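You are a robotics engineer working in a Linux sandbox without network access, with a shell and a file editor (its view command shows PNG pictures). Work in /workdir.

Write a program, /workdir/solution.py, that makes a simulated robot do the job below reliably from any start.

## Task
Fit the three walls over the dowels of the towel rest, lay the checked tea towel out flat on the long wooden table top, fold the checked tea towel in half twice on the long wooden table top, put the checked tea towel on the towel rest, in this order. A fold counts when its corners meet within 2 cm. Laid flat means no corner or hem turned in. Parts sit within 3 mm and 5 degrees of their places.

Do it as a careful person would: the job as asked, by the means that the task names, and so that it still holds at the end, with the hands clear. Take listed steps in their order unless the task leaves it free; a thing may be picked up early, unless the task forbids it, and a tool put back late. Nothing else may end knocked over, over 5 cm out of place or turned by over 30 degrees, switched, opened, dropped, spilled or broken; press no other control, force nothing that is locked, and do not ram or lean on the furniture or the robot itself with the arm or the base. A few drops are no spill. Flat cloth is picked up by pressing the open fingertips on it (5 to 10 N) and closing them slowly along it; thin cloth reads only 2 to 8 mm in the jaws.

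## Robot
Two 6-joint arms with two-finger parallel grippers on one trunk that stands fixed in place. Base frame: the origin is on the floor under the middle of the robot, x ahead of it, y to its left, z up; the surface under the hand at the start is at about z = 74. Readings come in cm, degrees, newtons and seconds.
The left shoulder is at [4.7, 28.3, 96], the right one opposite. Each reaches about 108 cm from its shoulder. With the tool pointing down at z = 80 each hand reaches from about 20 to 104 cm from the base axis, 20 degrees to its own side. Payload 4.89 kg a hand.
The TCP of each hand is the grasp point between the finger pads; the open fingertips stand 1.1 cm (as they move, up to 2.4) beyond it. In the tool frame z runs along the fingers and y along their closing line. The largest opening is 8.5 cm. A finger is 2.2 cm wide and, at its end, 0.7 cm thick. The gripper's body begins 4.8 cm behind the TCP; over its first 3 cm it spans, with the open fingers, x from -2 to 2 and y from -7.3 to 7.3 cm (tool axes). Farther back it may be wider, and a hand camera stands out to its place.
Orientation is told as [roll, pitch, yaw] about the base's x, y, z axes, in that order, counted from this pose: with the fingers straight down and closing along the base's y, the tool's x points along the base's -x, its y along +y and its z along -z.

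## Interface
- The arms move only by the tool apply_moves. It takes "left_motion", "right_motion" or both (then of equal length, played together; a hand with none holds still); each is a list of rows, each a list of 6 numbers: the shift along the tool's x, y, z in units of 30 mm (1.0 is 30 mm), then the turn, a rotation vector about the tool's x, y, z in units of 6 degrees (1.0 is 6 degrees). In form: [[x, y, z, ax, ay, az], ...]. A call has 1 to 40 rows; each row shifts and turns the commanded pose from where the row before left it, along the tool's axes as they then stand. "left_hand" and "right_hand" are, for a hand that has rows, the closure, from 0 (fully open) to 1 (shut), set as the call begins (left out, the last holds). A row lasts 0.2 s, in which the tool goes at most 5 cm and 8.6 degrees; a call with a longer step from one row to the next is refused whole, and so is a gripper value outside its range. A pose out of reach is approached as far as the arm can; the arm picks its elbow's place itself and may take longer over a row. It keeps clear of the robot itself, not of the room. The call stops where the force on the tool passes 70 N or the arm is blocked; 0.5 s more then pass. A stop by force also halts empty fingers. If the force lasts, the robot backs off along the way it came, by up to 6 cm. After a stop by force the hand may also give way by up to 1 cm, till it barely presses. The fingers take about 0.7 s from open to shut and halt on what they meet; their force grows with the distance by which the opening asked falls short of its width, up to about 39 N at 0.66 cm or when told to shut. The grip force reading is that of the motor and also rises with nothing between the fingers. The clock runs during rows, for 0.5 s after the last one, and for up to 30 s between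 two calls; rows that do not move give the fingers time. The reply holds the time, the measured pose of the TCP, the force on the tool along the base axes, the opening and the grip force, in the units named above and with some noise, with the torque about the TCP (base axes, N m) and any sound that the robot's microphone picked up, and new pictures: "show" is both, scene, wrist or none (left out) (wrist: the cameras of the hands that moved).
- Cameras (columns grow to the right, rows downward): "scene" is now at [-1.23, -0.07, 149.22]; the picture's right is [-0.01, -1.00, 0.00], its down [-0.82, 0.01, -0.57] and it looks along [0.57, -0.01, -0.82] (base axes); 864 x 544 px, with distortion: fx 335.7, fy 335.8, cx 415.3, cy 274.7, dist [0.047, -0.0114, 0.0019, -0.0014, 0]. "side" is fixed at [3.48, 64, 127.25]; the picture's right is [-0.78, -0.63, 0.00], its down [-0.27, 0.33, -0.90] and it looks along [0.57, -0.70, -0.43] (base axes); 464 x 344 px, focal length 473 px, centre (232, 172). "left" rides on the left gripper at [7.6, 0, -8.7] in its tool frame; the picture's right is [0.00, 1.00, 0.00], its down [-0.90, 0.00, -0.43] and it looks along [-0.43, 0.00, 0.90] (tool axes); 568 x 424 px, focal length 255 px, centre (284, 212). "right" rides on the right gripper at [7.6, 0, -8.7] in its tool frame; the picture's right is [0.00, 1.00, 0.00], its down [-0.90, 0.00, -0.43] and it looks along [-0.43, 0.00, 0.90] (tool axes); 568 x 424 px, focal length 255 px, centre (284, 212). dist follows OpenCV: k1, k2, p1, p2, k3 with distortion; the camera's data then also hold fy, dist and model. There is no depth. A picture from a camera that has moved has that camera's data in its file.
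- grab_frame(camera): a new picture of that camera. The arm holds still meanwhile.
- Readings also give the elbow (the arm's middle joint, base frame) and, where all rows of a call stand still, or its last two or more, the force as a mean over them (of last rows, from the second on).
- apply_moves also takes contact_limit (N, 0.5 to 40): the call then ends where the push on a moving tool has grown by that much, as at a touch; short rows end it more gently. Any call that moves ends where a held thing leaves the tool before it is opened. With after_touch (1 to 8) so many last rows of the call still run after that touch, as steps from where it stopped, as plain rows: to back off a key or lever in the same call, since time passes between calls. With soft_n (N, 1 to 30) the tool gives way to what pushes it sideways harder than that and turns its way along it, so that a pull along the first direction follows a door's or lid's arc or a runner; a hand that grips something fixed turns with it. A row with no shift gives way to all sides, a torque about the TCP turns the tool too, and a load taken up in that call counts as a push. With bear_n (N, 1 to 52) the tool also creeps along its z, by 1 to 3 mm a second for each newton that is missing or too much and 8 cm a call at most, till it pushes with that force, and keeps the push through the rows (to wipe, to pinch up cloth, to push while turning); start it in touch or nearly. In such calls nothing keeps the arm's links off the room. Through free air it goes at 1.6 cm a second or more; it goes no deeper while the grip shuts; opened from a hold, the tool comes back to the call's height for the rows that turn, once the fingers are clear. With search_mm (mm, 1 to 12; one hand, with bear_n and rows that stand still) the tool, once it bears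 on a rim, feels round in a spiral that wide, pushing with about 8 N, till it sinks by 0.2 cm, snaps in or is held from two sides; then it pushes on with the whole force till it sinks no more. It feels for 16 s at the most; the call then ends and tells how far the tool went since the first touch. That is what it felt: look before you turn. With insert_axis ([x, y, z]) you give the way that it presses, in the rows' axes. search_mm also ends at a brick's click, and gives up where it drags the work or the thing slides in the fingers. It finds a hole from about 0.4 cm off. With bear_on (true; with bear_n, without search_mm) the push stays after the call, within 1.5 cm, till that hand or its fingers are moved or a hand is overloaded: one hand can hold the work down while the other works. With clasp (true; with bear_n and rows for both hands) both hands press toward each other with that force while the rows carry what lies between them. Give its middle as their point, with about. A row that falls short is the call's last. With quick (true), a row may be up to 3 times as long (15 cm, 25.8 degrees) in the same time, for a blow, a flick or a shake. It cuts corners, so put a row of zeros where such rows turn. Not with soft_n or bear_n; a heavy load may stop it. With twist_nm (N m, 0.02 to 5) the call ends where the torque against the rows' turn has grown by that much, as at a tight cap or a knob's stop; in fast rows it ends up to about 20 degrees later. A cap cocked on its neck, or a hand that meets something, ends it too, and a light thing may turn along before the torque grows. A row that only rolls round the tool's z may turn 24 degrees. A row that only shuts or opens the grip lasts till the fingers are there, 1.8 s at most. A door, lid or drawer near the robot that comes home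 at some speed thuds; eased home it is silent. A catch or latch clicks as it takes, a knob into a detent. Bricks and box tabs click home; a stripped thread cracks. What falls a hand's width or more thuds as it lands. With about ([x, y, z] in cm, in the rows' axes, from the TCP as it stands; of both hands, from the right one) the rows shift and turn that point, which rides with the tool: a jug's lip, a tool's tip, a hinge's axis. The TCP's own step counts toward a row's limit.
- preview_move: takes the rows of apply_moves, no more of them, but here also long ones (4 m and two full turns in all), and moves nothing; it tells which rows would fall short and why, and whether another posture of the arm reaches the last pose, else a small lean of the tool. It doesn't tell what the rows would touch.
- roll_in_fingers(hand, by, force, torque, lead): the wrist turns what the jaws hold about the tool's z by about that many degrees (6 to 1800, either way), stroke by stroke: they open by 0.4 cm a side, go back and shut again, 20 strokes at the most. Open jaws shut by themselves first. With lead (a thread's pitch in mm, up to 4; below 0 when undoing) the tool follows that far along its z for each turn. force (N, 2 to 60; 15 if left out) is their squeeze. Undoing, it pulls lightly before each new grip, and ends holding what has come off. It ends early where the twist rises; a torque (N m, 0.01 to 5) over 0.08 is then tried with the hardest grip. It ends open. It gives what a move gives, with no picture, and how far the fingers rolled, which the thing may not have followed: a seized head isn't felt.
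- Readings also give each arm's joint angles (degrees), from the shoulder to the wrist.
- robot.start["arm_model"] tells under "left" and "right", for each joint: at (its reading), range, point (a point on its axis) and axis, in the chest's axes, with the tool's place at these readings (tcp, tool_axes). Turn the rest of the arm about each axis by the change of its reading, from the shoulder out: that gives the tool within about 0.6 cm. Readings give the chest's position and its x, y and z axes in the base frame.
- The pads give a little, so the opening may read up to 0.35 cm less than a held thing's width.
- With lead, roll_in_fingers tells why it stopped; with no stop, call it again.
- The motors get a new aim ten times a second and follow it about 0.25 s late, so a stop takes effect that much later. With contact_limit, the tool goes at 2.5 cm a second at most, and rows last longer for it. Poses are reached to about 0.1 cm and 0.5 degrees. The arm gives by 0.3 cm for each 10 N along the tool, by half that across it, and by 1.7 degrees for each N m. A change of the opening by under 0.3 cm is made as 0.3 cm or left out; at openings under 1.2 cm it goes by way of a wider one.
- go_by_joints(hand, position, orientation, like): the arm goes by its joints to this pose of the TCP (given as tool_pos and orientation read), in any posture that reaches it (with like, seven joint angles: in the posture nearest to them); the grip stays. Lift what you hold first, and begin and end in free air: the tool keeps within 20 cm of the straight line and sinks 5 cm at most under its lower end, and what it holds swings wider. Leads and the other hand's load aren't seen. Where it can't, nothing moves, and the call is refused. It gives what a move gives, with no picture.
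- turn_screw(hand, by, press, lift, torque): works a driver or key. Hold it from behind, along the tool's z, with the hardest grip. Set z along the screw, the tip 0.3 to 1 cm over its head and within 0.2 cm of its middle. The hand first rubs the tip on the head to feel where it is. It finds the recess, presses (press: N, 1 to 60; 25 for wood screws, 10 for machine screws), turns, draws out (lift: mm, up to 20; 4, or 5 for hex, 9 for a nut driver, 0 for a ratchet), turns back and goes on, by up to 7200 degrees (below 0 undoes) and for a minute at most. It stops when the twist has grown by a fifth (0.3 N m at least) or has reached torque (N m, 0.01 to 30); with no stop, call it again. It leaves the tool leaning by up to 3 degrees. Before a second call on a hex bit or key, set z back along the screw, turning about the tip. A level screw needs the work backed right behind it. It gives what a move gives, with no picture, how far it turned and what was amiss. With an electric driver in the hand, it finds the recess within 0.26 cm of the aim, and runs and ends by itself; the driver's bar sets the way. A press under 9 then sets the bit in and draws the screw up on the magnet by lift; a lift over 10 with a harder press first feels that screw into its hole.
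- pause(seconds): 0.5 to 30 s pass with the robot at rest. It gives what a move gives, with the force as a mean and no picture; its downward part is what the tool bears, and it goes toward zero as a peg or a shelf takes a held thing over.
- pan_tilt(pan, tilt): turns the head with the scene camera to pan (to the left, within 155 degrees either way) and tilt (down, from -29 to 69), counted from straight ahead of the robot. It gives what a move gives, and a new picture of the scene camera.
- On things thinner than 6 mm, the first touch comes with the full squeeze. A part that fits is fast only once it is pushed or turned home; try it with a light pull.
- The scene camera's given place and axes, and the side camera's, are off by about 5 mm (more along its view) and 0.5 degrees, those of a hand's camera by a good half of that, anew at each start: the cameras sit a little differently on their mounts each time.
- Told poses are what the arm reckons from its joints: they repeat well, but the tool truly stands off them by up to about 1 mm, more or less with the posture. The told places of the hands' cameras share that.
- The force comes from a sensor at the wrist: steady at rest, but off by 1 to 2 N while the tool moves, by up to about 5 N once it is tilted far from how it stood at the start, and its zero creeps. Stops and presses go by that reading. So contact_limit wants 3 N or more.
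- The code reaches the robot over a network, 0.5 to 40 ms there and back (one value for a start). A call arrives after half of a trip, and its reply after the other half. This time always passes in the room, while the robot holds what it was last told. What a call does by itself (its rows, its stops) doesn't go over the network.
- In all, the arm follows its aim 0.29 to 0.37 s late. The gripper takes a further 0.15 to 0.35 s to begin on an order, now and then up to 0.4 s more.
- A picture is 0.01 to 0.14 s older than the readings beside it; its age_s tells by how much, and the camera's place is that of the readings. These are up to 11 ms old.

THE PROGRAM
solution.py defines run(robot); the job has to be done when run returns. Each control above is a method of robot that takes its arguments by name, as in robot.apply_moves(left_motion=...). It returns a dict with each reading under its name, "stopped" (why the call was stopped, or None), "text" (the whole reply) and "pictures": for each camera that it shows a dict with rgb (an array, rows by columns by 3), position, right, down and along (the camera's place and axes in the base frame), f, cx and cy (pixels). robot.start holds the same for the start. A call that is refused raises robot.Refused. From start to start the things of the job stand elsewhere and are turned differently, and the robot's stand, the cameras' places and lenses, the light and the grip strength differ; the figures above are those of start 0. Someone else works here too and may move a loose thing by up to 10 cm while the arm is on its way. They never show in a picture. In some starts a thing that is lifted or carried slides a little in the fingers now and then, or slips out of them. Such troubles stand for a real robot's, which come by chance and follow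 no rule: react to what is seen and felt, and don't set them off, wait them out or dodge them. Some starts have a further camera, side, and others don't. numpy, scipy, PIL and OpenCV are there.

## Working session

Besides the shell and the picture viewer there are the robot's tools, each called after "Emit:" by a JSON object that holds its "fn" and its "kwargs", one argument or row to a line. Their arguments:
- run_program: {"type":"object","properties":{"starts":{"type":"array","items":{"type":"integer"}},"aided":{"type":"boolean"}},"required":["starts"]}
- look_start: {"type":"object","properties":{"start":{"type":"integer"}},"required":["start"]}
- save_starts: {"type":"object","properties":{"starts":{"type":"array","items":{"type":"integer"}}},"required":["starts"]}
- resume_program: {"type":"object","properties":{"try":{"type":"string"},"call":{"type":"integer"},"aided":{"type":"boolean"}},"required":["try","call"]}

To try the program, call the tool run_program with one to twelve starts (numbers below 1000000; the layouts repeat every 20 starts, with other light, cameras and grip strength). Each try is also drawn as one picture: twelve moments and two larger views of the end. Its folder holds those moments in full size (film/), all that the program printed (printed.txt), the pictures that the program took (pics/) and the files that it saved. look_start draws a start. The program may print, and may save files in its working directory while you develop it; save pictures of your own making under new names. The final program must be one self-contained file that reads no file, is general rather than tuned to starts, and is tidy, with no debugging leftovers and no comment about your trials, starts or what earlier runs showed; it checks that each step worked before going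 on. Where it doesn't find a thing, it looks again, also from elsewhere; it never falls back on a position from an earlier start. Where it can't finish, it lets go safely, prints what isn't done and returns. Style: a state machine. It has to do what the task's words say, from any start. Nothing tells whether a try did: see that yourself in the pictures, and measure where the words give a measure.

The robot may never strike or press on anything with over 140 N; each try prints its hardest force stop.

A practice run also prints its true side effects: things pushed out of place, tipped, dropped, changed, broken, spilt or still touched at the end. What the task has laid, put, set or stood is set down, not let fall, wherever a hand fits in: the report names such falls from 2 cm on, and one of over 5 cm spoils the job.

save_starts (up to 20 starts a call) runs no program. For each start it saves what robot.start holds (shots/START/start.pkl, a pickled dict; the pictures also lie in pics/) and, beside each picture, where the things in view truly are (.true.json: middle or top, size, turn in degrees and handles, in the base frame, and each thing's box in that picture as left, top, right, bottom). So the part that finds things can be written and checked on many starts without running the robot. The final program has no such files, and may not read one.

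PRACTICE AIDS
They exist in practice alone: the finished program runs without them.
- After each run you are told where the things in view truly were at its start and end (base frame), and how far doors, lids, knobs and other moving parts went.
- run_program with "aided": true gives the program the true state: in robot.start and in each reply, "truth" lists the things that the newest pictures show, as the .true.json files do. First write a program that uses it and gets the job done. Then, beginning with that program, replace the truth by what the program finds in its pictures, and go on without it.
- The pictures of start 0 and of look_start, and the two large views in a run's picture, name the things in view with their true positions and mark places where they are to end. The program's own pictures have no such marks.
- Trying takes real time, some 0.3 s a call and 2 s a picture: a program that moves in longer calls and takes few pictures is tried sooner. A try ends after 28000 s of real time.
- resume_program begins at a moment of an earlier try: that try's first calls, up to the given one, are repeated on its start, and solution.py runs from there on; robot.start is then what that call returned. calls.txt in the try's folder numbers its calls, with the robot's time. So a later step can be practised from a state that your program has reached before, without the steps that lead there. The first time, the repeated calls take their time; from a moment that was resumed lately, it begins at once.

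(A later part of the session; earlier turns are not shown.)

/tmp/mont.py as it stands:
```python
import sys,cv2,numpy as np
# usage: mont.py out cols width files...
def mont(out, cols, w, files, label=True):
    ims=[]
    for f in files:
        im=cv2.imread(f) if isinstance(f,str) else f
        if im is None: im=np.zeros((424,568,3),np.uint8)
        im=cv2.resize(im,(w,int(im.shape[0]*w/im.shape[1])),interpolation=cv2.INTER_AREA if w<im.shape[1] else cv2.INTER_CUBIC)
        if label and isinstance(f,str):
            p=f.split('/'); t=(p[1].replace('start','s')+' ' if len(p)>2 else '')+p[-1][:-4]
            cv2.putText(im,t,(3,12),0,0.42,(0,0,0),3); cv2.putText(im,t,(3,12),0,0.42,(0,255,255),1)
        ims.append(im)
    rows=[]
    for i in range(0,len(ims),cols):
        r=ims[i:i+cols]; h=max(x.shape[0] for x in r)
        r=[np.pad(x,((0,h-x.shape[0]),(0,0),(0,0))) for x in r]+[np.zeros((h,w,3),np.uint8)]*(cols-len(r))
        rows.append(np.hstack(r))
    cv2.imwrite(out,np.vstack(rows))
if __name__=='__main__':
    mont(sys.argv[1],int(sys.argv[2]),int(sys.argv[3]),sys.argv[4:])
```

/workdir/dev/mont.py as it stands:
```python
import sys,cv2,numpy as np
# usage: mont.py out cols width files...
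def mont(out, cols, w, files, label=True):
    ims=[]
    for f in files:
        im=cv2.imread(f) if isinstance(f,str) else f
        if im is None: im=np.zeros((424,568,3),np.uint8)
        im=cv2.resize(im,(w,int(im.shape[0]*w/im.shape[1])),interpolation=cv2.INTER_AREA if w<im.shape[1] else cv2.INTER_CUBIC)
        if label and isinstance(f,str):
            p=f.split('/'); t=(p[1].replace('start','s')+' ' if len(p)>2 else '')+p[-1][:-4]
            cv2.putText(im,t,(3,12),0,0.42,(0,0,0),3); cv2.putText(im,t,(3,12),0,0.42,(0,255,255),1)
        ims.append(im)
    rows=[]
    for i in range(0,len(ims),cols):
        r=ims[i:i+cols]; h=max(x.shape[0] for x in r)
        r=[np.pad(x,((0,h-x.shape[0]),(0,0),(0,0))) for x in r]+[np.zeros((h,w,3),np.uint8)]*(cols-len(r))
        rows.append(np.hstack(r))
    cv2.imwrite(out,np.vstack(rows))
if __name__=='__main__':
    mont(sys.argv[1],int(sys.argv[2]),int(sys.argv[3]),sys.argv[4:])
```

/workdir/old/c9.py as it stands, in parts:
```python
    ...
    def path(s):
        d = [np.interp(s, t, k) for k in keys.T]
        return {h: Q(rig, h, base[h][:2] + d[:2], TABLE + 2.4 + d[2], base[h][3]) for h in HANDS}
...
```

```bash
cd /workdir; for s in 13 0; do echo == $s; cut -c1-260 runs/031_start$s/log.txt; done
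```

```text
== 13
[   0|  0.0] edge 38.42 [62.42 20.7 ]
[  11|  7.6]    seen [[69.4, 35.5, 75.1], [63.4, 18.5, 74.4], [68.0, 18.6, 77.5], [78.7, 29.9, 74.1]] 0.24 81.70 gaps [18.0, 15.9, 10.9, 5.5, 17.1, 19.1]
[  12|  7.6] heap area 301.68 size [19.36 19.98] dent 4.90176 [72.32 24.72  2.86]
[  64| 20.4]    pinched 5.00 [('left', 0.35, 37.8)]
[ 145| 38.2]    seen [[55.8, 8.4, 74.2], [53.8, 17.6, 74.1], [57.2, 16.0, 74.1], [56.2, 0.0, 75.8]] 0.24 80.50 gaps [9.4, 16.1, 8.6, 3.8, 7.7, 17.8]
[ 145| 38.2] drawn area 305.88 size [18.51 20.67] dent 4.527704 [54.97  5.69 -8.33]
[ 187| 53.7]    pinched 4.60 [('left', 0.0, 0.0)]
[ 219| 64.5]    pinched 5.30 [('left', 1.19, 35.8)]
[ 324| 87.3]    pinched 4.60 [('right', 0.0, 29.7)]
[ 366| 97.6]    pinched 5.30 [('right', 0.24, 38.1)]
[ 396|104.0]    stretched 49.52 [ 0.3 -1.2  0.3] [ 0.5  2.2 -0.1]
[ 403|105.3]    hanging [[75.0, 8.1, 81.3], [77.4, 43.6, 103.3], [78.7, 26.9, 80.0], [77.5, -9.3, 102.7]] 0.18 103.30 gaps [41.8, 42.7, 27.7, 28.7, 19.2, 52.9]
[ 452|123.4]    seen [[66.9, 7.1, 74.1], [44.9, 43.3, 74.2], [69.0, 27.9, 74.5], [45.9, -7.2, 74.1]] 0.57 76.70 gaps [42.4, 42.0, 25.4, 28.6, 20.9, 50.5]
[ 452|123.4] doubled area 705.20 size [22.14 47.68] dent 10.964309 [56.3  17.94  0.24]
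[ 452|123.4]    flap -34.625603 (array([68.72, 27.7 ]), -171.96825139145187) 23.20
[ 483|135.1]    pinched 4.60 [('left', 0.19, 38.1), ('right', 0.24, 37.6)]
[ 512|140.9]    stretched 39.03 [-0.6 -1.7  0. ] [ 0.5  1.4 -0.1]
[ 524|142.1]    hanging [[39.7, -1.8, 83.2], [38.8, 41.5, 80.7], [43.4, 41.8, 106.8], [43.2, -0.2, 106.7]] 0.16 108.50 gaps [43.4, 42.0, 23.8, 26.5, 49.7, 49.3]
[ 581|160.7]    seen [[53.8, -3.2, 74.1], [49.0, 41.1, 74.1], [77.8, 41.7, 75.3], [78.4, 0.6, 74.1]] 0.86 77.10 gaps [44.6, 41.1, 24.9, 28.8, 50.9, 50.0]
[ 581|160.7] laid area 1104.76 size [27.9  43.08] dent 2.8678527 [63.95 19.46  2.85]
[ 611|173.1]    pinched 4.20 [('left', 0.0, 30.7), ('right', 0.19, 37.7)]
[ 654|187.8]    pinched 4.90 [('left', 0.27, 14.0)]
[ 676|193.7]    stretched 39.70 [-0.5 -2.7  0.4] [-0.4  2.1 -0.4]
[ 681|194.9]    hanging [[81.3, -0.8, 106.0], [81.3, 42.3, 106.1], [83.9, 41.8, 79.9], [86.0, -1.1, 81.9]] 0.17 106.60 gaps [43.1, 43.0, 24.6, 26.3, 50.0, 49.9]
[ 718|211.3]    seen [[46.8, -0.3, 75.3], [47.0, 42.7, 74.7], [74.5, 44.2, 74.7], [74.9, -0.3, 74.1]] 0.95 75.60 gaps [43.0, 44.5, 28.1, 27.5, 52.4, 51.3]
[ 718|211.3] laid area 1219.68 size [28.67 43.68] dent 1.2994934 [61.53 21.28  0.34]
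[ 762|230.4]    pinched 4.40 [('right', 0.27, 4.5), ('left', 0.27, 4.8)]
[ 783|235.5]    hanging [[47.4, 29.3, 76.5], [47.6, 29.7, 76.4], [77.0, 30.5, 76.5], [75.6, 30.6, 76.7]] 0.08 98.80 gaps [0.5, 1.4, 28.2, 29.4, 29.6, 28.0]
[ 819|250.5]    seen [[47.1, 21.4, 74.1], [47.4, 21.8, 74.2], [77.0, 21.6, 75.3], [75.1, 19.8, 74.9]] 0.50 75.30 gaps [0.5, 2.6, 28.1, 29.6, 29.9, 27.8]
[ 819|250.5] half area 643.32 size [29.69 22.22] dent 0.64747477 [62.32 10.6   0.  ]
[ 860|263.0]    pinched 4.40 [('right', 0.32, 37.6)]
[ 900|268.4]    tent [[48.9, 13.7, 74.1], [49.0, 14.2, 74.2], [75.1, 14.0, 75.5], [72.7, 13.3, 74.9]] 0.30 89.50 gaps [0.5, 2.6, 23.8, 26.1, 26.2, 23.7]
[ 921|271.7]    squeezed 0.49 37.40
[ 958|277.5]    hanging [[66.6, 23.1, 77.6], [66.5, 23.4, 78.3], [70.0, 23.4, 77.7], [70.1, 22.2, 78.7]] 0.07 92.10 gaps [0.8, 1.6, 3.8, 3.6, 3.4, 3.8]
[1006|293.7]    seen [[62.2, 23.4, 74.5], [61.6, 23.7, 74.1], [62.3, 22.8, 76.9], [61.2, 22.3, 76.0]] 0.26 76.90 gaps [0.8, 1.5, 2.1, 3.0, 2.5, 2.4]
[1006|293.7] quarter area 322.32 size [15.   22.24] dent 0.7139353 [56.02 11.85  2.2 ]
[1051|307.5]    pinched 4.60 [('left', 0.51, 24.1), ('right', 0.41, 38.0)]
[1122|317.5]    hanging [[85.9, -10.8, 77.5], [85.1, -10.8, 77.8], [86.2, -9.0, 81.4], [87.7, -11.3, 79.5]] 0.09 93.00 gaps [0.9, 3.3, 2.7, 4.2, 4.3, 3.1]
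[1179|334.3]    seen [[77.7, -10.3, 75.6], [76.8, -10.3, 75.3], [75.1, -8.9, 76.6], [75.9, -11.3, 77.6]] 0.27 77.60 gaps [0.9, 2.7, 2.9, 2.6, 3.1, 2.7]
[1179|334.3] put area 343.32 size [15.76 22.62] dent 1.0295495 [ 70.1  -20.08   0.  ]
== 0
[   0|  0.0] edge 28.12 [52.12 21.5 ]
[  10|  6.6]    seen [[62.2, 36.5, 76.3], [50.5, 26.9, 75.8], [50.6, 21.5, 77.7], [67.2, 25.4, 74.1]] 0.21 81.40 gaps [15.1, 17.4, 12.4, 5.7, 19.0, 16.9]
[  10|  6.6] heap area 239.68 size [19.18 17.57] dent 6.0368576 [59.92 27.1   5.71]
[  82| 22.7]    pinched 5.00 [('left', 1.12, 34.0)]
[ 164| 40.0]    seen [[51.2, 8.6, 78.2], [47.7, -2.2, 74.2], [54.9, 5.7, 74.4], [57.9, 11.0, 74.1]] 0.18 82.60 gaps [12.0, 6.1, 8.2, 10.7, 6.0, 16.7]
[ 164| 40.0] drawn area 203.00 size [14.99 17.64] dent 3.329756 [ 51.77   4.74 -27.3 ]
[ 221| 56.6]    pinched 4.60 [('left', 0.24, 11.9)]
[ 340| 80.3]    pinched 4.60 [('right', 0.24, 32.4)]
[ 380| 88.1]    stretched 43.84 [ 0.3 -1.3  0.8] [-0.1  2.2 -0.2]
[ 388| 89.4]    hanging [[67.1, -5.7, 102.3], [67.9, 28.2, 75.6], [63.9, 46.0, 93.8], [67.8, 18.3, 85.2]] 0.11 103.80 gaps [43.2, 29.3, 29.5, 25.8, 52.5, 13.8]
[ 436|107.5]    seen [[35.9, -4.5, 75.0], [63.2, 28.5, 74.3], [42.0, 48.5, 74.1], [53.7, 18.3, 74.3]] 0.61 76.50 gaps [42.8, 32.4, 28.9, 29.1, 53.4, 13.9]
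[ 436|107.5] heap area 718.76 size [28.47 41.2 ] dent 20.843882 [ 39.81  22.55 -38.9 ]
[ 475|126.7]    pinched 5.00 [('left', 0.33, 6.1)]
[ 541|147.2]    seen [[46.8, 0.5, 74.6], [50.5, 23.9, 74.1], [53.0, 41.1, 74.5], [44.1, 3.5, 74.1]] 0.43 79.90 gaps [23.7, 38.6, 4.1, 17.4, 41.1, 21.4]
[ 541|147.2] drawn area 491.60 size [16.73 36.86] dent 5.0880365 [48.49 21.04 -3.18]
[ 569|160.4]    pinched 4.60 [('left', 0.2, 38.8)]
[ 654|184.0]    pinched 4.60 [('right', 0.24, 39.2)]
[ 680|191.3]    stretched 53.25 [ 0.6 -1.6  0.3] [-0.6  1.7 -0.5]
[ 686|192.6]    hanging [[67.2, -10.6, 101.6], [67.8, 27.5, 81.1], [67.1, 47.5, 102.3], [69.0, 9.7, 81.2]] 0.11 102.40 gaps [43.3, 43.3, 28.8, 29.2, 58.1, 17.8]
[ 723|210.3]    seen [[35.2, -9.1, 74.3], [57.3, 27.6, 74.2], [35.6, 45.0, 75.5], [58.1, 9.2, 74.2]] 0.59 75.60 gaps [42.8, 42.3, 29.3, 27.8, 54.1, 18.4]
[ 723|210.3] doubled area 689.84 size [20.77 48.5 ] dent 11.240787 [45.94 17.4  -0.68]
[ 723|210.3]    flap 36.55966 (array([57.52,  9.  ]), 172.75011489853057) 21.83
[ 760|226.1]    pinched 4.60 [('left', 0.29, 38.3), ('right', 0.0, 0.1)]
[ 806|239.4]    pinched 5.30 [('right', 0.24, 16.6)]
[ 830|245.2]    stretched 38.80 [ 0.4 -2.3 -0.1] [ 0.1  1.9 -0.1]
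[ 836|246.4]    hanging [[31.0, -0.4, 80.3], [34.2, 42.2, 82.8], [33.2, 42.5, 107.2], [33.1, 0.7, 107.4]] 0.15 107.60 gaps [42.8, 41.8, 27.2, 24.4, 50.7, 48.3]
[ 879|264.9]    seen [[40.1, -1.7, 74.4], [43.9, 40.6, 74.1], [67.6, 42.2, 75.6], [68.4, 0.2, 74.2]] 0.87 76.30 gaps [42.5, 42.0, 28.4, 23.8, 51.8, 47.2]
[ 879|264.9] laid area 1073.92 size [27.27 41.97] dent 3.0704932 [53.62 20.12  0.  ]
[ 903|276.6]    pinched 4.20 [('left', 0.0, 31.9), ('right', 0.2, 38.7)]
[ 945|291.4]    pinched 4.90 [('left', 0.24, 6.0)]
[ 962|297.0]    stretched 39.28 [ 0.8 -1.1  0.3] [ 0.4  2.3 -0.1]
[ 966|298.3]    hanging [[71.2, 0.7, 106.6], [71.6, 41.2, 103.3], [76.1, 44.7, 83.5], [76.5, 2.2, 80.0]] 0.14 107.00 gaps [40.6, 42.6, 27.2, 20.6, 49.9, 45.7]
[ 999|314.8]    seen [[36.6, 0.9, 75.1], [36.8, 39.6, 74.1], [63.0, 45.8, 74.6], [65.6, 1.6, 74.1]] 0.89 76.80 gaps [38.7, 44.3, 29.0, 26.9, 52.1, 47.7]
[ 999|314.8] laid area 1081.04 size [27.28 42.75] dent 2.8833003 [51.04 23.    1.23]
[1031|331.8]    pinched 4.20 [('left', 0.24, 12.5), ('right', 0.0, 30.9)]
[1074|345.2]    pinched 4.90 [('right', 0.2, 14.0)]
[1094|351.3]    stretched 40.69 [ 0.7 -3.5 -0.3] [ 0.4  3.  -0.4]
[1100|352.6]    hanging [[36.6, 0.9, 79.8], [29.5, 43.2, 80.9], [33.0, 43.3, 106.8], [33.0, -0.2, 106.4]] 0.18 106.80 gaps [42.9, 43.5, 26.9, 26.1, 50.4, 50.5]
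[1136|371.1]    seen [[40.0, -2.0, 74.6], [39.1, 42.3, 74.1], [67.5, 42.9, 75.3], [68.9, -0.1, 74.1]] 0.95 75.40 gaps [44.3, 43.0, 29.0, 28.4, 52.7, 51.8]
[1136|371.1] laid area 1177.80 size [28.19 42.89] dent 1.1606352 [53.   20.5   1.68]
[1171|387.4]    pinched 4.20 [('left', 0.0, 32.0), ('right', 0.24, 14.2)]
[1213|402.2]    pinched 4.90 [('left', 0.29, 7.5)]
[1232|408.2]    stretched 39.65 [ 0.5 -2.8 -0.2] [ 0.8  2.5 -0.9]
[1237|409.4]    hanging [[71.2, 0.2, 106.7], [71.6, 43.4, 105.9], [73.9, 43.2, 79.9], [76.5, -0.5, 80.1]] 0.17 106.70 gaps [43.2, 43.8, 27.1, 26.1, 50.7, 51.2]
```

```bash
cd /workdir; for s in 1 6 10 16; do echo == $s; grep -v -e hanging runs/031_start$s/log.txt | sed 's/^\[ *[0-9]*|/[/' | cut -c1-230; done
```

```text
== 1
[  0.0] edge 19.43 [50.  25.8]
[  7.2]    seen [[47.9, 25.1, 76.9], [43.0, 11.6, 74.1], [45.2, 6.5, 75.9], [58.1, 23.8, 74.1]] 0.23 80.90 gaps [14.6, 21.7, 10.7, 5.8, 18.8, 19.4]
[  7.2] heap area 272.76 size [19.05 18.02] dent 6.3988075 [51.42 16.24 18.43]
[ 20.8]    pinched 5.00 [('left', 0.33, 21.8)]
[ 38.4]    seen [[50.8, 11.0, 76.7], [53.0, 13.3, 74.2], [51.6, 19.2, 74.2], [55.8, 15.3, 74.1]] 0.17 82.10 gaps [4.0, 5.7, 7.1, 6.1, 8.6, 3.4]
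[ 38.4] drawn area 210.20 size [14.25 19.04] dent 4.3369427 [50.12  8.77  8.97]
[ 54.4]    pinched 4.60 [('left', 0.25, 5.3)]
[ 80.4]    pinched 4.60 [('right', 0.28, 4.2)]
[ 88.2]    stretched 54.49 [-0.5 -2.5  0.2] [ 0.3  1.2 -0.1]
[106.7]    seen [[34.8, -4.9, 74.5], [55.9, 33.1, 74.6], [35.6, 49.0, 74.3], [53.0, 10.0, 74.1]] 0.57 75.60 gaps [43.5, 42.7, 23.5, 25.8, 53.9, 23.3]
[106.7] doubled area 678.28 size [20.55 49.67] dent 11.704549 [43.18 21.53 -2.07]
[106.7]    flap 28.90178 (array([52.3, 10.3]), 165.22564750017912) 17.69
[121.7]    pinched 4.60 [('left', 0.28, 22.2), ('right', 0.2, 3.1)]
[127.4]    stretched 43.27 [-0.2 -0.1 -0.2] [ 0.1 -0.3  0. ]
[127.4] SETBACK doubled the towel slipped out of the fingers
[129.4]    short left [27.08 47.4  90.3  45.3   0.07  0.21] [27.04 47.44 79.4  45.3  -0.    0.  ] 3, 0.4, 0.0, 98.9, 99.2, 90.1, -84.7]
right_elbow: [5.69, -41.3, 138.5]
left joints allow a turn about the tool's z of: [160.0, -180.0]
chest position: [0.0, -0.0, 96.0]
chest axes: [[1.0, 0.0, 0.0], [0.0, 1.0, 0.0], [0.0, 0.0, 1.0]]
head pan, tilt: [-14.7, 57.7]
stops so far: 1, the hardest at 70 N
[129.4] again the left hand did not get where it was sent
== 6
[  0.0] edge 33.58 [57.58 15.3 ]
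[  8.7]    seen [[68.3, 15.1, 76.2], [57.4, 0.4, 74.1], [62.6, -2.1, 76.3], [78.1, 10.3, 74.1]] 0.27 81.50 gaps [18.4, 20.0, 11.1, 6.2, 18.1, 22.9]
[  8.7] heap area 319.68 size [19.9  20.82] dent 6.142761 [68.91  3.87 -8.43]
[ 24.4]    pinched 5.00 [('left', 0.48, 6.3)]
[ 42.5]    seen [[53.7, 1.6, 75.5], [59.2, 4.3, 74.6], [59.6, 11.8, 74.6], [58.3, 3.2, 74.9]] 0.17 82.70 gaps [6.2, 8.7, 4.9, 7.5, 11.8, 1.5]
[ 42.5] drawn area 211.16 size [13.89 20.17] dent 4.981452 [55.28 -1.13 13.55]
[ 54.9]    pinched 4.60 [('left', 0.24, 43.8)]
[ 82.0]    pinched 4.60 [('right', 0.24, 6.2)]
[ 89.2]    stretched 51.80 [-0.5 -1.7 -0.1] [ 0.2  2.4 -0.3]
[108.5]    seen [[41.5, -12.1, 74.3], [58.8, 25.6, 74.1], [40.2, 39.3, 74.1], [64.8, 5.3, 74.1]] 0.55 76.40 gaps [41.5, 42.0, 29.1, 23.1, 51.4, 21.2]
[108.5] doubled area 643.76 size [22.   47.28] dent 12.341113 [51.83 12.99  0.53]
[108.5]    flap 33.29801 (array([64.28,  4.9 ]), 170.36456706746299) 22.97
[123.5]    pinched 4.60 [('left', 0.24, 43.4), ('right', 0.0, 35.7)]
[137.0]    pinched 5.30 [('right', 0.24, 15.0)]
[142.7]    stretched 37.50 [-0.2 -1.1  0.4] [-0.6  2.  -0.2]
[161.2]    seen [[45.2, -6.3, 74.1], [50.1, 34.4, 74.1], [73.6, 36.3, 74.9], [72.9, -5.9, 74.1]] 0.82 77.30 gaps [41.0, 42.2, 27.7, 23.6, 51.2, 46.3]
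[161.2] laid area 1007.68 size [27.27 40.81] dent 4.2534246 [59.27 14.1   0.  ]
[176.0]    pinched 4.20 [('left', 0.0, 0.0), ('right', 0.2, 44.4)]
[189.5]    pinched 4.90 [('left', 0.24, 10.4)]
[195.0]    stretched 38.66 [ 0.2 -1.3 -0.4] [-0.4  1.8  0.2]
[213.0]    seen [[42.6, -5.6, 74.3], [43.5, 33.6, 74.1], [67.5, 40.3, 74.1], [72.0, -3.8, 74.1]] 0.88 77.00 gaps [39.2, 44.3, 29.5, 24.9, 52.2, 47.0]
[213.0] laid area 1078.16 size [28.11 42.6 ] dent 3.747381 [56.28 16.37  3.47]
[230.2]    pinched 4.20 [('left', 0.2, 43.7), ('right', 0.24, 13.4)]
[236.6]    stretched 41.13 [-0.2 -2.3 -0.3] [-0.6  2.5 -0.1]
[256.7]    seen [[45.0, -8.1, 74.1], [46.4, 34.4, 74.1], [73.1, 36.3, 75.3], [74.0, -6.4, 74.1]] 0.96 75.30 gaps [42.5, 42.7, 29.0, 26.8, 52.6, 49.3]
[256.7] laid area 1187.80 size [28.33 43.16] dent 2.0614755 [58.47 13.93  1.12]
[271.5]    pinched 4.20 [('left', 0.15, 2.5), ('right', 0.15, 43.7)]
[273.5]    short left [ 54.83  32.63  92.47 -46.9    0.14  -0.15] [ 78.08  33.3  107.9  -45.     0.     0.  ] .0]
right joints allow a turn about the tool's z of: [190.0, -150.0]
chest position: [0.0, -0.01, 96.0]
chest axes: [[1.0, 0.0, 0.0], [0.0, 1.0, 0.0], [0.0, 0.0, 1.0]]
head pan, tilt: [-13.1, 51.1]
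stopped in row 7 (left hand): the held thing left the tool; the commanded pose is now the measured one
[273.5] SETBACK laid the left hand did not get where it was sent
[286.9]    seen [[53.8, -7.5, 74.1], [45.0, 28.2, 74.1], [71.1, 36.9, 74.4], [73.4, -7.1, 74.1]] 0.78 77.00 gaps [36.8, 44.1, 19.6, 27.5, 47.7, 45.3]
[286.9] heap area 963.48 size [26.72 42.24] dent 6.3793187 [59.39 13.22  5.44]
[303.2]    pinched 5.00 [('left', 0.29, 11.7)]
[321.7]    seen [[42.8, 26.8, 75.9], [48.2, 5.4, 74.5], [53.2, 1.9, 74.2], [49.5, 15.0, 76.7]] 0.34 79.70 gaps [22.1, 13.8, 13.6, 6.1, 27.0, 9.9]
[321.7] drawn area 387.20 size [16.05 32.7 ] dent 9.761719 [50.47  7.68  9.75]
[333.9]    pinched 4.60 [('left', 0.24, 43.4)]
[360.6]    pinched 4.60 [('right', 0.33, 12.5)]
[368.4]    stretched 52.46 [ 0.2 -2.  -0.3] [-0.6  2.3 -0.3]
[387.8]    seen [[40.2, 40.5, 74.2], [59.0, 4.0, 74.1], [40.2, -13.0, 75.7], [62.6, 23.3, 74.4]] 0.59 76.50 gaps [41.1, 42.7, 28.2, 25.4, 53.5, 19.6]
[387.8] doubled area 682.76 size [20.68 47.07] dent 11.271595 [50.27 13.95 -0.38]
[387.8]    flap 33.63083 (array([59.81,  3.33]), 169.29773053384787) 18.93
[400.1]    pinched 4.60 [('left', 0.29, 22.2), ('right', 0.29, 0.3)]
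[404.0] SETBACK doubled the towel slipped out of the fingers
[406.5]    short left [  37.02   33.2    81.09 -135.3    -0.14    0.28] [  37.1    33.26   79.4  -134.8     0.      0.  ] s z of: [30.0, -320.0]
chest position: [0.01, -0.01, 96.0]
chest axes: [[1.0, 0.0, -0.0001], [0.0, 1.0, 0.0], [0.0001, 0.0, 1.0]]
head pan, tilt: [-13.1, 51.1]
stops so far: 2, the hardest at 70 N
stopped in row 9 (right hand): the held thing left the tool; the commanded pose is now the measured one
[406.5] again the left hand did not get where it was sent
== 10
[  0.0] edge 49.58 [69. 27.]
[  7.6]    seen [[74.0, 32.3, 76.0], [69.5, 17.6, 74.1], [70.0, 14.9, 77.4], [84.1, 29.0, 74.1]] 0.23 80.60 gaps [15.5, 20.2, 10.8, 4.3, 17.9, 18.5]
[  7.6] heap area 289.24 size [19.11 19.17] dent 5.2411327 [76.06 22.96  4.32]
[ 23.5]    pinched 5.00 [('left', 0.41, 5.9)]
[ 41.6]    seen [[62.5, 12.8, 74.2], [62.8, 26.3, 74.1], [67.6, 22.2, 74.3], [67.0, 6.1, 75.2]] 0.26 81.30 gaps [13.5, 16.1, 8.1, 6.3, 10.7, 20.7]
[ 41.6] drawn area 323.36 size [18.22 19.93] dent 4.820496 [ 65.15  13.37 -31.61]
[ 54.1]    pinched 4.60 [('left', 0.0, 36.2)]
[ 64.8]    pinched 5.30 [('left', 0.24, 13.6)]
[ 91.4]    pinched 4.60 [('right', 0.24, 15.6)]
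[ 99.1]    stretched 52.98 [ 0.1 -1.9  0. ] [ 0.   2.4 -0.2]
[118.0]    seen [[73.0, 14.0, 74.1], [51.9, 50.7, 74.9], [75.7, 35.5, 74.3], [53.5, -0.5, 74.1]] 0.57 76.70 gaps [42.3, 42.3, 24.3, 28.2, 21.7, 51.2]
[118.0] doubled area 708.80 size [21.83 49.12] dent 11.3324795 [62.8  25.62 -0.47]
[118.0]    flap -36.169693 (array([75.3, 35.5]), -170.04154220248884) 22.65
[133.9]    pinched 4.60 [('left', 0.2, 44.6), ('right', 0.32, 12.1)]
[139.8]    stretched 40.04 [-0.3 -1.8  0. ] [ 0.3  2.  -0.2]
[160.0]    seen [[67.3, 10.7, 74.1], [55.5, 47.3, 74.1], [84.6, 48.3, 75.1], [85.1, 7.8, 74.1]] 0.84 77.20 gaps [38.5, 40.5, 18.0, 29.1, 41.4, 49.4]
[160.0] laid area 1076.00 size [28.07 40.57] dent 4.863359 [70.67 27.52  1.22]
[162.7]    seen [[67.3, 10.7, 74.1], [55.5, 47.3, 74.1], [84.6, 48.3, 75.1], [85.1, 7.8, 74.1]] 0.84 77.20 gaps [38.5, 40.5, 18.0, 29.1, 41.4, 49.4]
[162.7] heap area 1079.36 size [27.98 40.69] dent 4.8350463 [70.87 27.49  2.23]
[178.6]    pinched 5.00 [('left', 0.27, 7.8)]
[196.7]    seen [[65.9, 35.9, 74.1], [62.9, 13.9, 74.2], [60.2, -1.7, 77.8], [64.6, 29.8, 74.2]] 0.33 78.50 gaps [22.2, 32.0, 6.2, 16.2, 38.2, 16.0]
[196.7] drawn area 404.48 size [18.54 36.21] dent 7.18068 [65.55 16.56 -4.95]
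[209.8]    pinched 4.60 [('left', 0.2, 42.6)]
[232.4]    pinched 4.60 [('right', 0.24, 34.7)]
[239.6]    stretched 52.71 [-0.2 -0.8 -0.5] [ 0.3  1.2 -0.3]
[258.6]    seen [[53.8, 51.2, 74.4], [74.3, 13.2, 74.2], [51.3, -2.7, 74.1], [73.0, 36.0, 74.5]] 0.57 75.60 gaps [43.2, 44.4, 24.5, 28.0, 54.0, 22.8]
[258.6] doubled area 682.72 size [20.92 49.28] dent 11.828719 [62.14 24.92 -0.5 ]
[258.6]    flap 32.92746 (array([73.9, 13.3]), 168.28301024977688) 21.31
[274.4]    pinched 4.60 [('left', 0.2, 44.8), ('right', 0.24, 5.0)]
[280.0]    stretched 40.05 [-0.5 -2.  -0.3] [ 0.   2.5 -0.2]
[299.1]    seen [[83.5, 47.6, 74.1], [85.3, 5.0, 74.4], [56.1, 2.0, 74.2], [55.8, 46.7, 74.1]] 0.94 75.50 gaps [42.6, 44.7, 27.7, 29.4, 53.2, 51.1]
[299.1] laid area 1208.00 size [29.01 43.3 ] dent 2.141642 [69.2  24.97  2.51]
[311.1]    pinched 4.20 [('left', 0.0, 36.1), ('right', 0.2, 44.7)]
[321.7]    pinched 4.90 [('left', 0.24, 17.0)]
[327.7]    stretched 39.98 [-0.1 -1.6 -0.1] [-0.4  1.9 -0.2]
[346.6]    seen [[81.5, 50.7, 74.1], [83.0, 6.1, 74.1], [53.9, 6.2, 75.1], [54.1, 49.2, 74.1]] 0.94 75.90 gaps [44.6, 43.0, 27.4, 29.1, 52.4, 51.9]
[346.6] laid area 1208.68 size [28.51 43.51] dent 1.3051242 [68.4  28.18  0.67]
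[364.6]    pinched 4.20 [('left', 0.27, 7.3), ('right', 0.09, 0.0)]
[374.9]    pinched 4.90 [('right', 0.12, 44.9)]
[381.4]    stretched 41.89 [ 0.5  0.1 -1.2] [ 0.5 -0.4  0.1]
[381.4] SETBACK laid the towel slipped out of the fingers
[404.6] SETBACK heap the towel was not found
[423.1] SETBACK heap the towel was not found
== 16
[  0.0] edge 19.10 [50.  18.4]
[  7.6]    seen [[56.1, 23.5, 76.2], [44.6, 13.2, 74.3], [46.9, 8.5, 78.7], [65.7, 12.0, 74.1]] 0.24 81.60 gaps [15.6, 19.7, 15.1, 6.8, 17.8, 21.1]
[  7.6] heap area 300.32 size [21.33 18.58] dent 6.267791 [ 55.13  13.12 -31.48]
[ 23.0]    pinched 5.00 [('left', 0.24, 4.6)]
[ 41.4]    seen [[40.0, 9.3, 74.4], [37.2, 25.3, 74.1], [47.6, 16.4, 74.1], [45.4, -4.3, 74.1]] 0.26 80.50 gaps [16.2, 20.8, 14.6, 13.7, 10.4, 30.7]
[ 41.4] drawn area 314.52 size [15.3  29.45] dent 8.282926 [41.63 11.71 -5.96]
[ 54.8]    pinched 4.60 [('left', 0.0, 24.3)]
[ 67.8]    pinched 5.30 [('left', 0.24, 10.3)]
[ 95.5]    pinched 4.60 [('right', 0.21, 5.1)]
[101.9]    stretched 44.99 [-0.2 -2.1 -0.3] [ 0.   2.  -0.2]
[120.6]    seen [[53.3, 10.0, 74.9], [37.8, 43.6, 74.1], [59.3, 24.7, 74.8], [36.2, -4.7, 75.9]] 0.58 78.40 gaps [37.0, 37.4, 22.6, 28.6, 15.9, 48.4]
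[120.6] heap area 721.52 size [24.25 46.11] dent 13.702821 [45.14 18.66 -2.11]
[136.6]    pinched 5.00 [('left', 0.33, 29.8)]
[154.3]    seen [[34.7, 12.8, 74.1], [44.5, 2.3, 74.1], [47.6, -1.1, 75.6], [51.4, 16.6, 74.3]] 0.24 81.10 gaps [14.4, 18.1, 17.1, 4.8, 19.0, 15.9]
[154.3] drawn area 286.96 size [14.87 26.81] dent 4.4161987 [42.44  8.2  -1.55]
[168.5]    pinched 4.60 [('left', 0.33, 30.0)]
[191.7]    pinched 4.60 [('right', 0.33, 29.8)]
[197.7]    stretched 41.59 [ 0.2 -2.2 -0.4] [0.2 2.7 0.8]
[216.4]    seen [[31.7, 26.1, 74.1], [57.8, 5.6, 74.1], [32.9, -4.5, 76.4], [46.8, 32.7, 74.4]] 0.58 77.30 gaps [33.2, 39.8, 16.5, 27.0, 30.7, 29.2]
[216.4] heap area 715.40 size [26.46 37.94] dent 10.393009 [38.75 17.88 21.8 ]
[231.8]    pinched 5.00 [('left', 0.21, 8.4)]
[249.0]    seen [[45.4, 3.1, 74.1], [40.6, 40.0, 74.7], [48.0, 18.0, 75.8], [46.5, -0.9, 74.3]] 0.32 81.40 gaps [37.2, 19.0, 4.2, 23.2, 15.2, 41.3]
[249.0] drawn area 368.04 size [13.07 39.03] dent 4.387786 [43.34 19.7  10.34]
[261.2]    pinched 4.60 [('left', 0.0, 24.0)]
[272.7]    pinched 5.30 [('left', 0.24, 30.2)]
[299.2]    pinched 4.60 [('right', 0.15, 7.6)]
[305.7]    stretched 51.41 [-0.1 -0.4 -0.5] [ 0.5  0.4 -0.5]
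[305.7] SETBACK drawn the towel slipped out of the fingers
[320.1]    seen [[64.8, 17.8, 74.1], [62.8, 44.4, 76.3], [68.2, 41.4, 74.1], [68.6, 6.2, 74.3]] 0.35 79.50 gaps [26.8, 35.2, 12.2, 6.6, 23.8, 38.7]
[320.1] heap area 426.88 size [14.46 36.87] dent 6.7613626 [66.25 25.9   3.37]
[333.8]    pinched 5.00 [('left', 0.24, 29.8)]
[353.8]    seen [[46.2, 2.7, 74.1], [39.7, 41.5, 74.1], [45.5, 25.3, 74.1], [45.1, -2.8, 74.1]] 0.42 79.40 gaps [39.3, 28.1, 5.6, 17.2, 22.6, 44.6]
[353.8] drawn area 507.84 size [17.29 40.91] dent 7.269598 [43.88 19.53  8.34]
[366.5]    pinched 4.60 [('left', 0.24, 30.5)]
[390.6]    pinched 4.60 [('right', 0.24, 13.1)]
[397.6]    stretched 51.47 [-0.4 -1.5 -0.5] [-0.4  1.8 -0.3]
[416.3]    seen [[56.4, 4.9, 74.1], [33.4, 41.4, 74.9], [54.2, 26.1, 75.1], [32.2, -9.8, 74.8]] 0.57 77.00 gaps [43.1, 42.1, 28.3, 25.8, 21.3, 51.2]
[416.3] doubled area 694.24 size [21.7  48.08] dent 11.409586 [43.74 15.53 -0.46]
[416.3]    flap 33.08583 (array([55.9,  5.2]), 169.76790891086182) 22.99
[428.0]    pinched 4.60 [('left', 0.21, 32.8), ('right', 0.24, 11.6)]
[428.7]    short left [ 33.83  39.39  76.44 105.4   -0.13   0.48] [ 26.6  36.4 107.9  45.    0.    0. ] t axes: [[1.0, -0.0001, -0.0002], [0.0001, 1.0, 0.0], [0.0002, 0.0, 1.0]]
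head pan, tilt: [-18.3, 57.5]
stops so far: 4, the hardest at 70 N
stopped in row 1 (left hand): the force on the tool passed its limit at 70 N (the readings are from after the stop); the commanded pose is now the measured one
[428.7] SETBACK doubled the left hand did not get where it was sent
[429.4]    short left [ 33.86  39.4   76.43 105.3   -0.18   0.26] [ 33.81  39.38  79.4  105.4    0.     0.  ] t axes: [[1.0, 0.0, 0.0004], [0.0, 1.0, 0.0002], [-0.0004, -0.0002, 1.0]]
head pan, tilt: [-18.3, 57.5]
stops so far: 5, the hardest at 70 N
stopped in row 2 (left hand): the force on the tool passed its limit at 70 N (the readings are from after the stop); the commanded pose is now the measured one
[429.4] again the left hand did not get where it was sent
```

```bash
cd /workdir; cat > dev/sk.py <<'E'
import sys,glob
sys.path.insert(0,'/workdir/dev')
from mont import mont
import cv2
f=[]
for d in sys.argv[2].split(','): f+=sorted(glob.glob(f'/workdir/runs/{d}/sk_*'))
if len(sys.argv)>3: f=[x for x in f if any(t in x for t in sys.argv[3].split(','))]
a,b=(list(map(int,sys.argv[4].split(':'))) if len(sys.argv)>4 else (0,999))
f=f[a:b]
cols=int(sys.argv[1])
mont('/workdir/v/a.png',cols,1800//cols,[cv2.imread(x) for x in f])
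E
python3 dev/sk.py 7 031_start13
```

```text
(no output)
```

View /workdir/v/a.png

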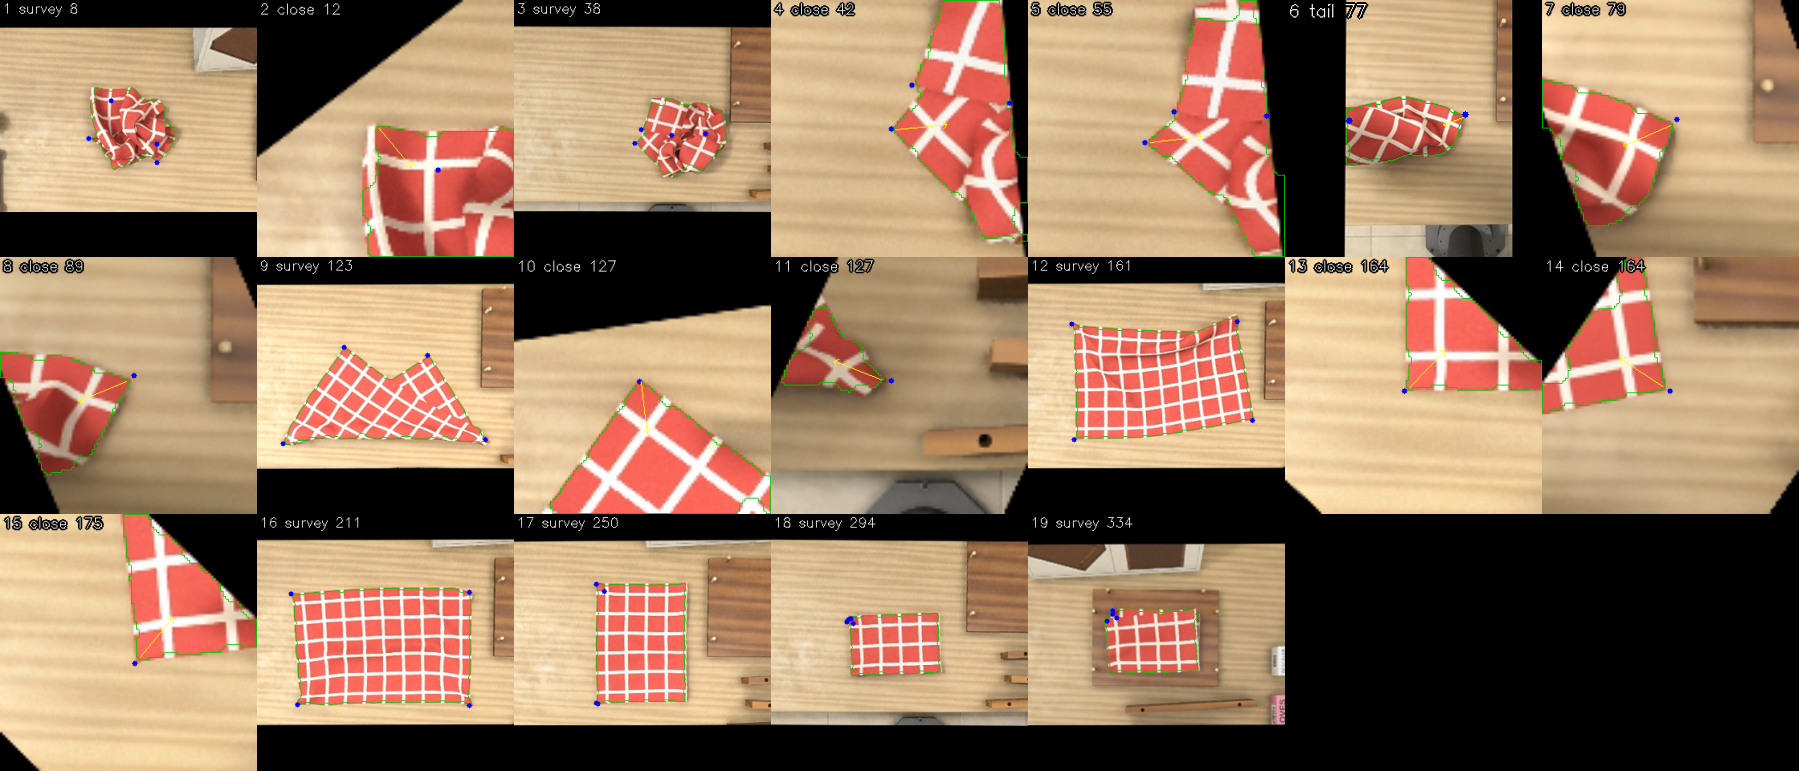

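```bash
cd /workdir; for s in 0 1 6 16; do echo == $s; grep -n -B2 -A1 "70 N" runs/031_start$s/trace.txt | grep -v "^[0-9]*-      \['stops so far" | cut -c1-330 | head -14; done
```

```text
== 0
84-221.6 apply_moves [4, 4] {'bear_n': 7.0} l [ 36.73  42.67  76.47 113.4   -0.32  -0.03] F[ 0.1 -0.3  0.9] w4.64 g0 r [ 55.83   9.4   76.28 174.8    0.18  -0.22] F[-1.6 -0.3  8.7] w4.69 g2  
85-223.0 apply_moves [4] {'bear_n': 7.0} l [ 36.72  42.69  76.14 113.4   -0.13   0.05] F[-0.4 -0.9  9.9] w4.69 g1  
86:225.0 apply_moves [1, 1] {'bear_n': 7.0, 'left_hand': 1.0, 'right_hand': 1.0} l [ 36.65  42.61  76.42 113.5   -0.16   0.37] F[1.7 1.4 0.5] w0.29 g38 r [ 55.78   9.35  76.59 175.1    0.2   -0.02] F[-0.7  0.5  0.1] w0.00 g0 stopped in row 1 (left hand): the force on the tool passed its limit at 70 N (the readings are from after
87:      ['stops so far: 1, the hardest at 70 N', 'stopped in row 1 (left hand): the force on the tool passed its limit at 70 N (the readings are from after the stop); the commanded pose is now the measured one']
88-226.1 apply_moves [2, 2] {'left_hand': 1.0, 'right_hand': 1.0} l [ 36.75  42.65  78.36 113.5   -0.     0.  ] F[ 0.4  0.1 -0.2] w0.29 g38 r [ 55.81   9.34  78.51 175.1    0.2   -0.02] F[-0.7  0.5 -0.1] w0.00 g0  
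89:      ['stops so far: 1, the hardest at 70 N']
90-227.8 apply_moves [5] {'right_hand': 0.0} r [ 55.83   9.26  88.44 174.6   -0.03  -0.3 ] F[-0.1  1.2 -0.7] w8.51 g0  
91:      ['stops so far: 1, the hardest at 70 N']
92-229.7 apply_moves [6] {'right_hand': 0.3764705882352941} r [ 56.51   9.4   77.62 172.6    0.03   0.2 ] F[ 0.5  0.2 -0.1] w5.32 g0  
93:      ['stops so far: 1, the hardest at 70 N']
94-231.2 apply_moves [4] {'bear_n': 7.0} r [ 56.53   9.4   76.44 172.6    0.03   0.2 ] F[0.3 0.3 0.2] w5.32 g0  
95:      ['stops so far: 1, the hardest at 70 N']
96-232.7 apply_moves [4] {'bear_n': 7.0} r [ 56.53   9.44  76.14 172.6    0.03   0.2 ] F[-1.7 -1.2  9.4] w5.37 g2  
97:      ['stops so far: 1, the hardest at 70 N']
== 1
45-117.5 apply_moves [4, 4] {'bear_n': 7.0} l [35.62 46.53 76.27 99.9  -0.18 -0.13] F[0.1 0.1 0.4] w4.65 g0 r [ 50.87  10.3   76.3  164.     0.04  -0.22] F[-0.8  0.2  8. ] w4.65 g1  
46-119.0 apply_moves [4] {'bear_n': 7.0} l [35.65 46.53 76.17 99.9  -0.08 -0.12] F[-0.8 -1.   6.9] w4.67 g0  
47:120.6 apply_moves [1, 1] {'bear_n': 7.0, 'left_hand': 1.0, 'right_hand': 1.0} l [35.74 46.58 76.48 99.9  -0.13 -0.43] F[-2.9 -3.7 33.2] w0.33 g5 r [ 50.92  10.34  76.63 164.1    0.01  -0.32] F[-0.9 -2.   1.8] w0.88 g2 stopped in row 1 (left hand): the force on the tool passed its limit at 70 N (the readings are from after the
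48:      ['stops so far: 1, the hardest at 70 N', 'stopped in row 1 (left hand): the force on the tool passed its limit at 70 N (the readings are from after the stop); the commanded pose is now the measured one']
49-121.7 apply_moves [2, 2] {'left_hand': 1.0, 'right_hand': 1.0} l [35.65 46.57 78.38 99.9  -0.15 -0.33] F[-0.3 -0.4  0.2] w0.28 g22 r [ 50.89  10.3   78.46 164.1    0.11  -0.34] F[-0.5 -0.5 -0.1] w0.20 g3  
50:      ['stops so far: 1, the hardest at 70 N']
51-125.3 apply_moves [15, 15] {} l [ 26.98  43.73 107.93  45.2   -0.     0.28] F[-0.2 -0.4 -0.2] w0.28 g22 r [ 26.91   7.88 107.97 134.9   -0.21  -0.07] F[-0.1  0.  -0.7] w0.20 g3  
52:      ['stops so far: 1, the hardest at 70 N']
53-127.4 apply_moves [23, 23] {'contact_limit': 3} l [ 27.05  47.44 107.92  45.3   -0.     0.28] F[-0.2 -0.1 -0.2] w0.28 g22 r [ 27.04   4.18 107.93 134.9   -0.14   0.  ] F[ 0.1 -0.3  0. ] w0.00 g18 stopped in row 9 (right hand): the held thing left the tool; the commanded pose is now the measured one 
54:      ['stops so far: 1, the hardest at 70 N', 'stopped in row 9 (right hand): the held thing left the tool; the commanded pose is now the measured one']
55-129.4 apply_moves [10] {} l [27.08 47.4  90.3  45.3   0.07  0.21] F[ 0.  -0.1  0.5] w0.28 g22  
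56:      ['stops so far: 1, the hardest at 70 N']
== 6
154-396.6 apply_moves [4, 4] {'bear_n': 7.0} l [ 40.89  38.27  76.18 -68.    -0.     0.  ] F[-0.6  0.3  2.2] w4.60 g0 r [ 58.04   4.52  76.29 -10.6   -0.     0.  ] F[-1.7  0.2  7. ] w4.64 g0  
155-398.1 apply_moves [4] {'bear_n': 7.0} l [ 40.89  38.27  76.17 -68.    -0.     0.  ] F[-0.6  0.3  6.3] w4.60 g0  
156:399.5 apply_moves [1, 1] {'bear_n': 7.0, 'left_hand': 1.0, 'right_hand': 1.0} l [ 40.8   38.23  76.51 -68.1   -0.11   0.28] F[-1.2  0.1  1.1] w0.29 g22 r [ 58.05   4.53  76.54 -11.     0.22   0.06] F[-5.1 -0.7 18.2] w1.72 g0 stopped in row 1 (left hand): the force on the tool passed its limit at 70 N (the readings are from a
157:      ['stops so far: 1, the hardest at 70 N', 'stopped in row 1 (left hand): the force on the tool passed its limit at 70 N (the readings are from after the stop); the commanded pose is now the measured one']
158:400.1 apply_moves [2, 2] {'left_hand': 1.0, 'right_hand': 1.0} l [ 40.9   38.27  76.43 -68.    -0.04   0.09] F[0.1 0.7 2.4] w0.29 g22 r [ 58.06   4.52  76.59 -11.     0.12   0.08] F[-0.4 -0.1  0.9] w0.29 g0 stopped in row 1 (left hand): the force on the tool passed its limit at 70 N (the readings are from after the stop); th
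159:      ['stops so far: 2, the hardest at 70 N', 'stopped in row 1 (left hand): the force on the tool passed its limit at 70 N (the readings are from after the stop); the commanded pose is now the measured one']
160-404.0 apply_moves [16, 16] {} l [  37.09   33.25  107.85 -134.8     0.14   -0.14] F[ 0.3 -0.5 -0.7] w0.29 g22 r [ 37.09  -2.64 107.92 -44.8   -0.     0.14] F[-0.4  0.6 -0.8] w0.09 g44  
161:      ['stops so far: 2, the hardest at 70 N']
162-406.5 apply_moves [10] {} l [  37.02   33.2    81.09 -135.3    -0.14    0.28] F[0.  0.1 0.1] w0.24 g21 stopped in row 9 (right hand): the held thing left the tool; the commanded pose is now the measured one 
163:      ['stops so far: 2, the hardest at 70 N', 'stopped in row 9 (right hand): the held thing left the tool; the commanded pose is now the measured one']
== 16
147-362.3 apply_moves [4] {'bear_n': 7.0} l [ 40.52  39.2   76.16 -72.7   -0.22   0.04] F[-0.6 -0.3  3.7] w4.65 g0  
148-363.8 apply_moves [4] {'bear_n': 7.0} l [ 40.53  39.2   76.15 -72.7   -0.22   0.04] F[-0.6 -0.1  6.2] w4.68 g1  
149:365.5 apply_moves [1] {'bear_n': 7.0, 'left_hand': 1.0} l [ 40.56  39.18  76.42 -72.8   -0.     0.  ] F[ 0.  -0.1  0.5] w0.24 g30 stopped in row 1 (left hand): the force on the tool passed its limit at 70 N (the readings are from after the stop); the commanded pose is now the measured one 
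150:      ['stops so far: 1, the hardest at 70 N', 'stopped in row 1 (left hand): the force on the tool passed its limit at 70 N (the readings are from after the stop); the commanded pose is now the measured one']
151-366.5 apply_moves [2] {'left_hand': 1.0} l [ 40.54  39.17  78.37 -72.7   -0.     0.  ] F[-0.4 -0.4 -0.7] w0.24 g30  
152:      ['stops so far: 1, the hardest at 70 N']
153-371.2 apply_moves [20] {} l [ 44.94  -2.56 132.46 -90.     0.1    0.  ] F[-0.4  0.2 -0.7] w0.24 g30  
154:      ['stops so far: 1, the hardest at 70 N']
155-376.0 apply_moves [21] {} l [ 45.1   36.38 100.34 -90.     0.1   -0.1 ] F[-0.3 -0.9 -0.5] w0.24 g30  
156:      ['stops so far: 1, the hardest at 70 N']
157-379.7 apply_moves [15] {'right_hand': 0.0} r [ 45.04   6.42 102.38  89.9   -0.3    0.  ] F[-0.3 -0.3  0.2] w8.52 g0  
158:      ['stops so far: 1, the hardest at 70 N']
159-382.1 apply_moves [9] {'right_hand': 0.0} r [42.01  2.35 88.38 53.1   0.08 -0.06] F[-0.6  0.2 -0.1] w8.52 g0  
160:      ['stops so far: 1, the hardest at 70 N']
```

```bash
cd /workdir; python3 dev/sk.py 8 031_start0,031_start6,031_start10,031_start16 survey
```

```text
(no output)
```

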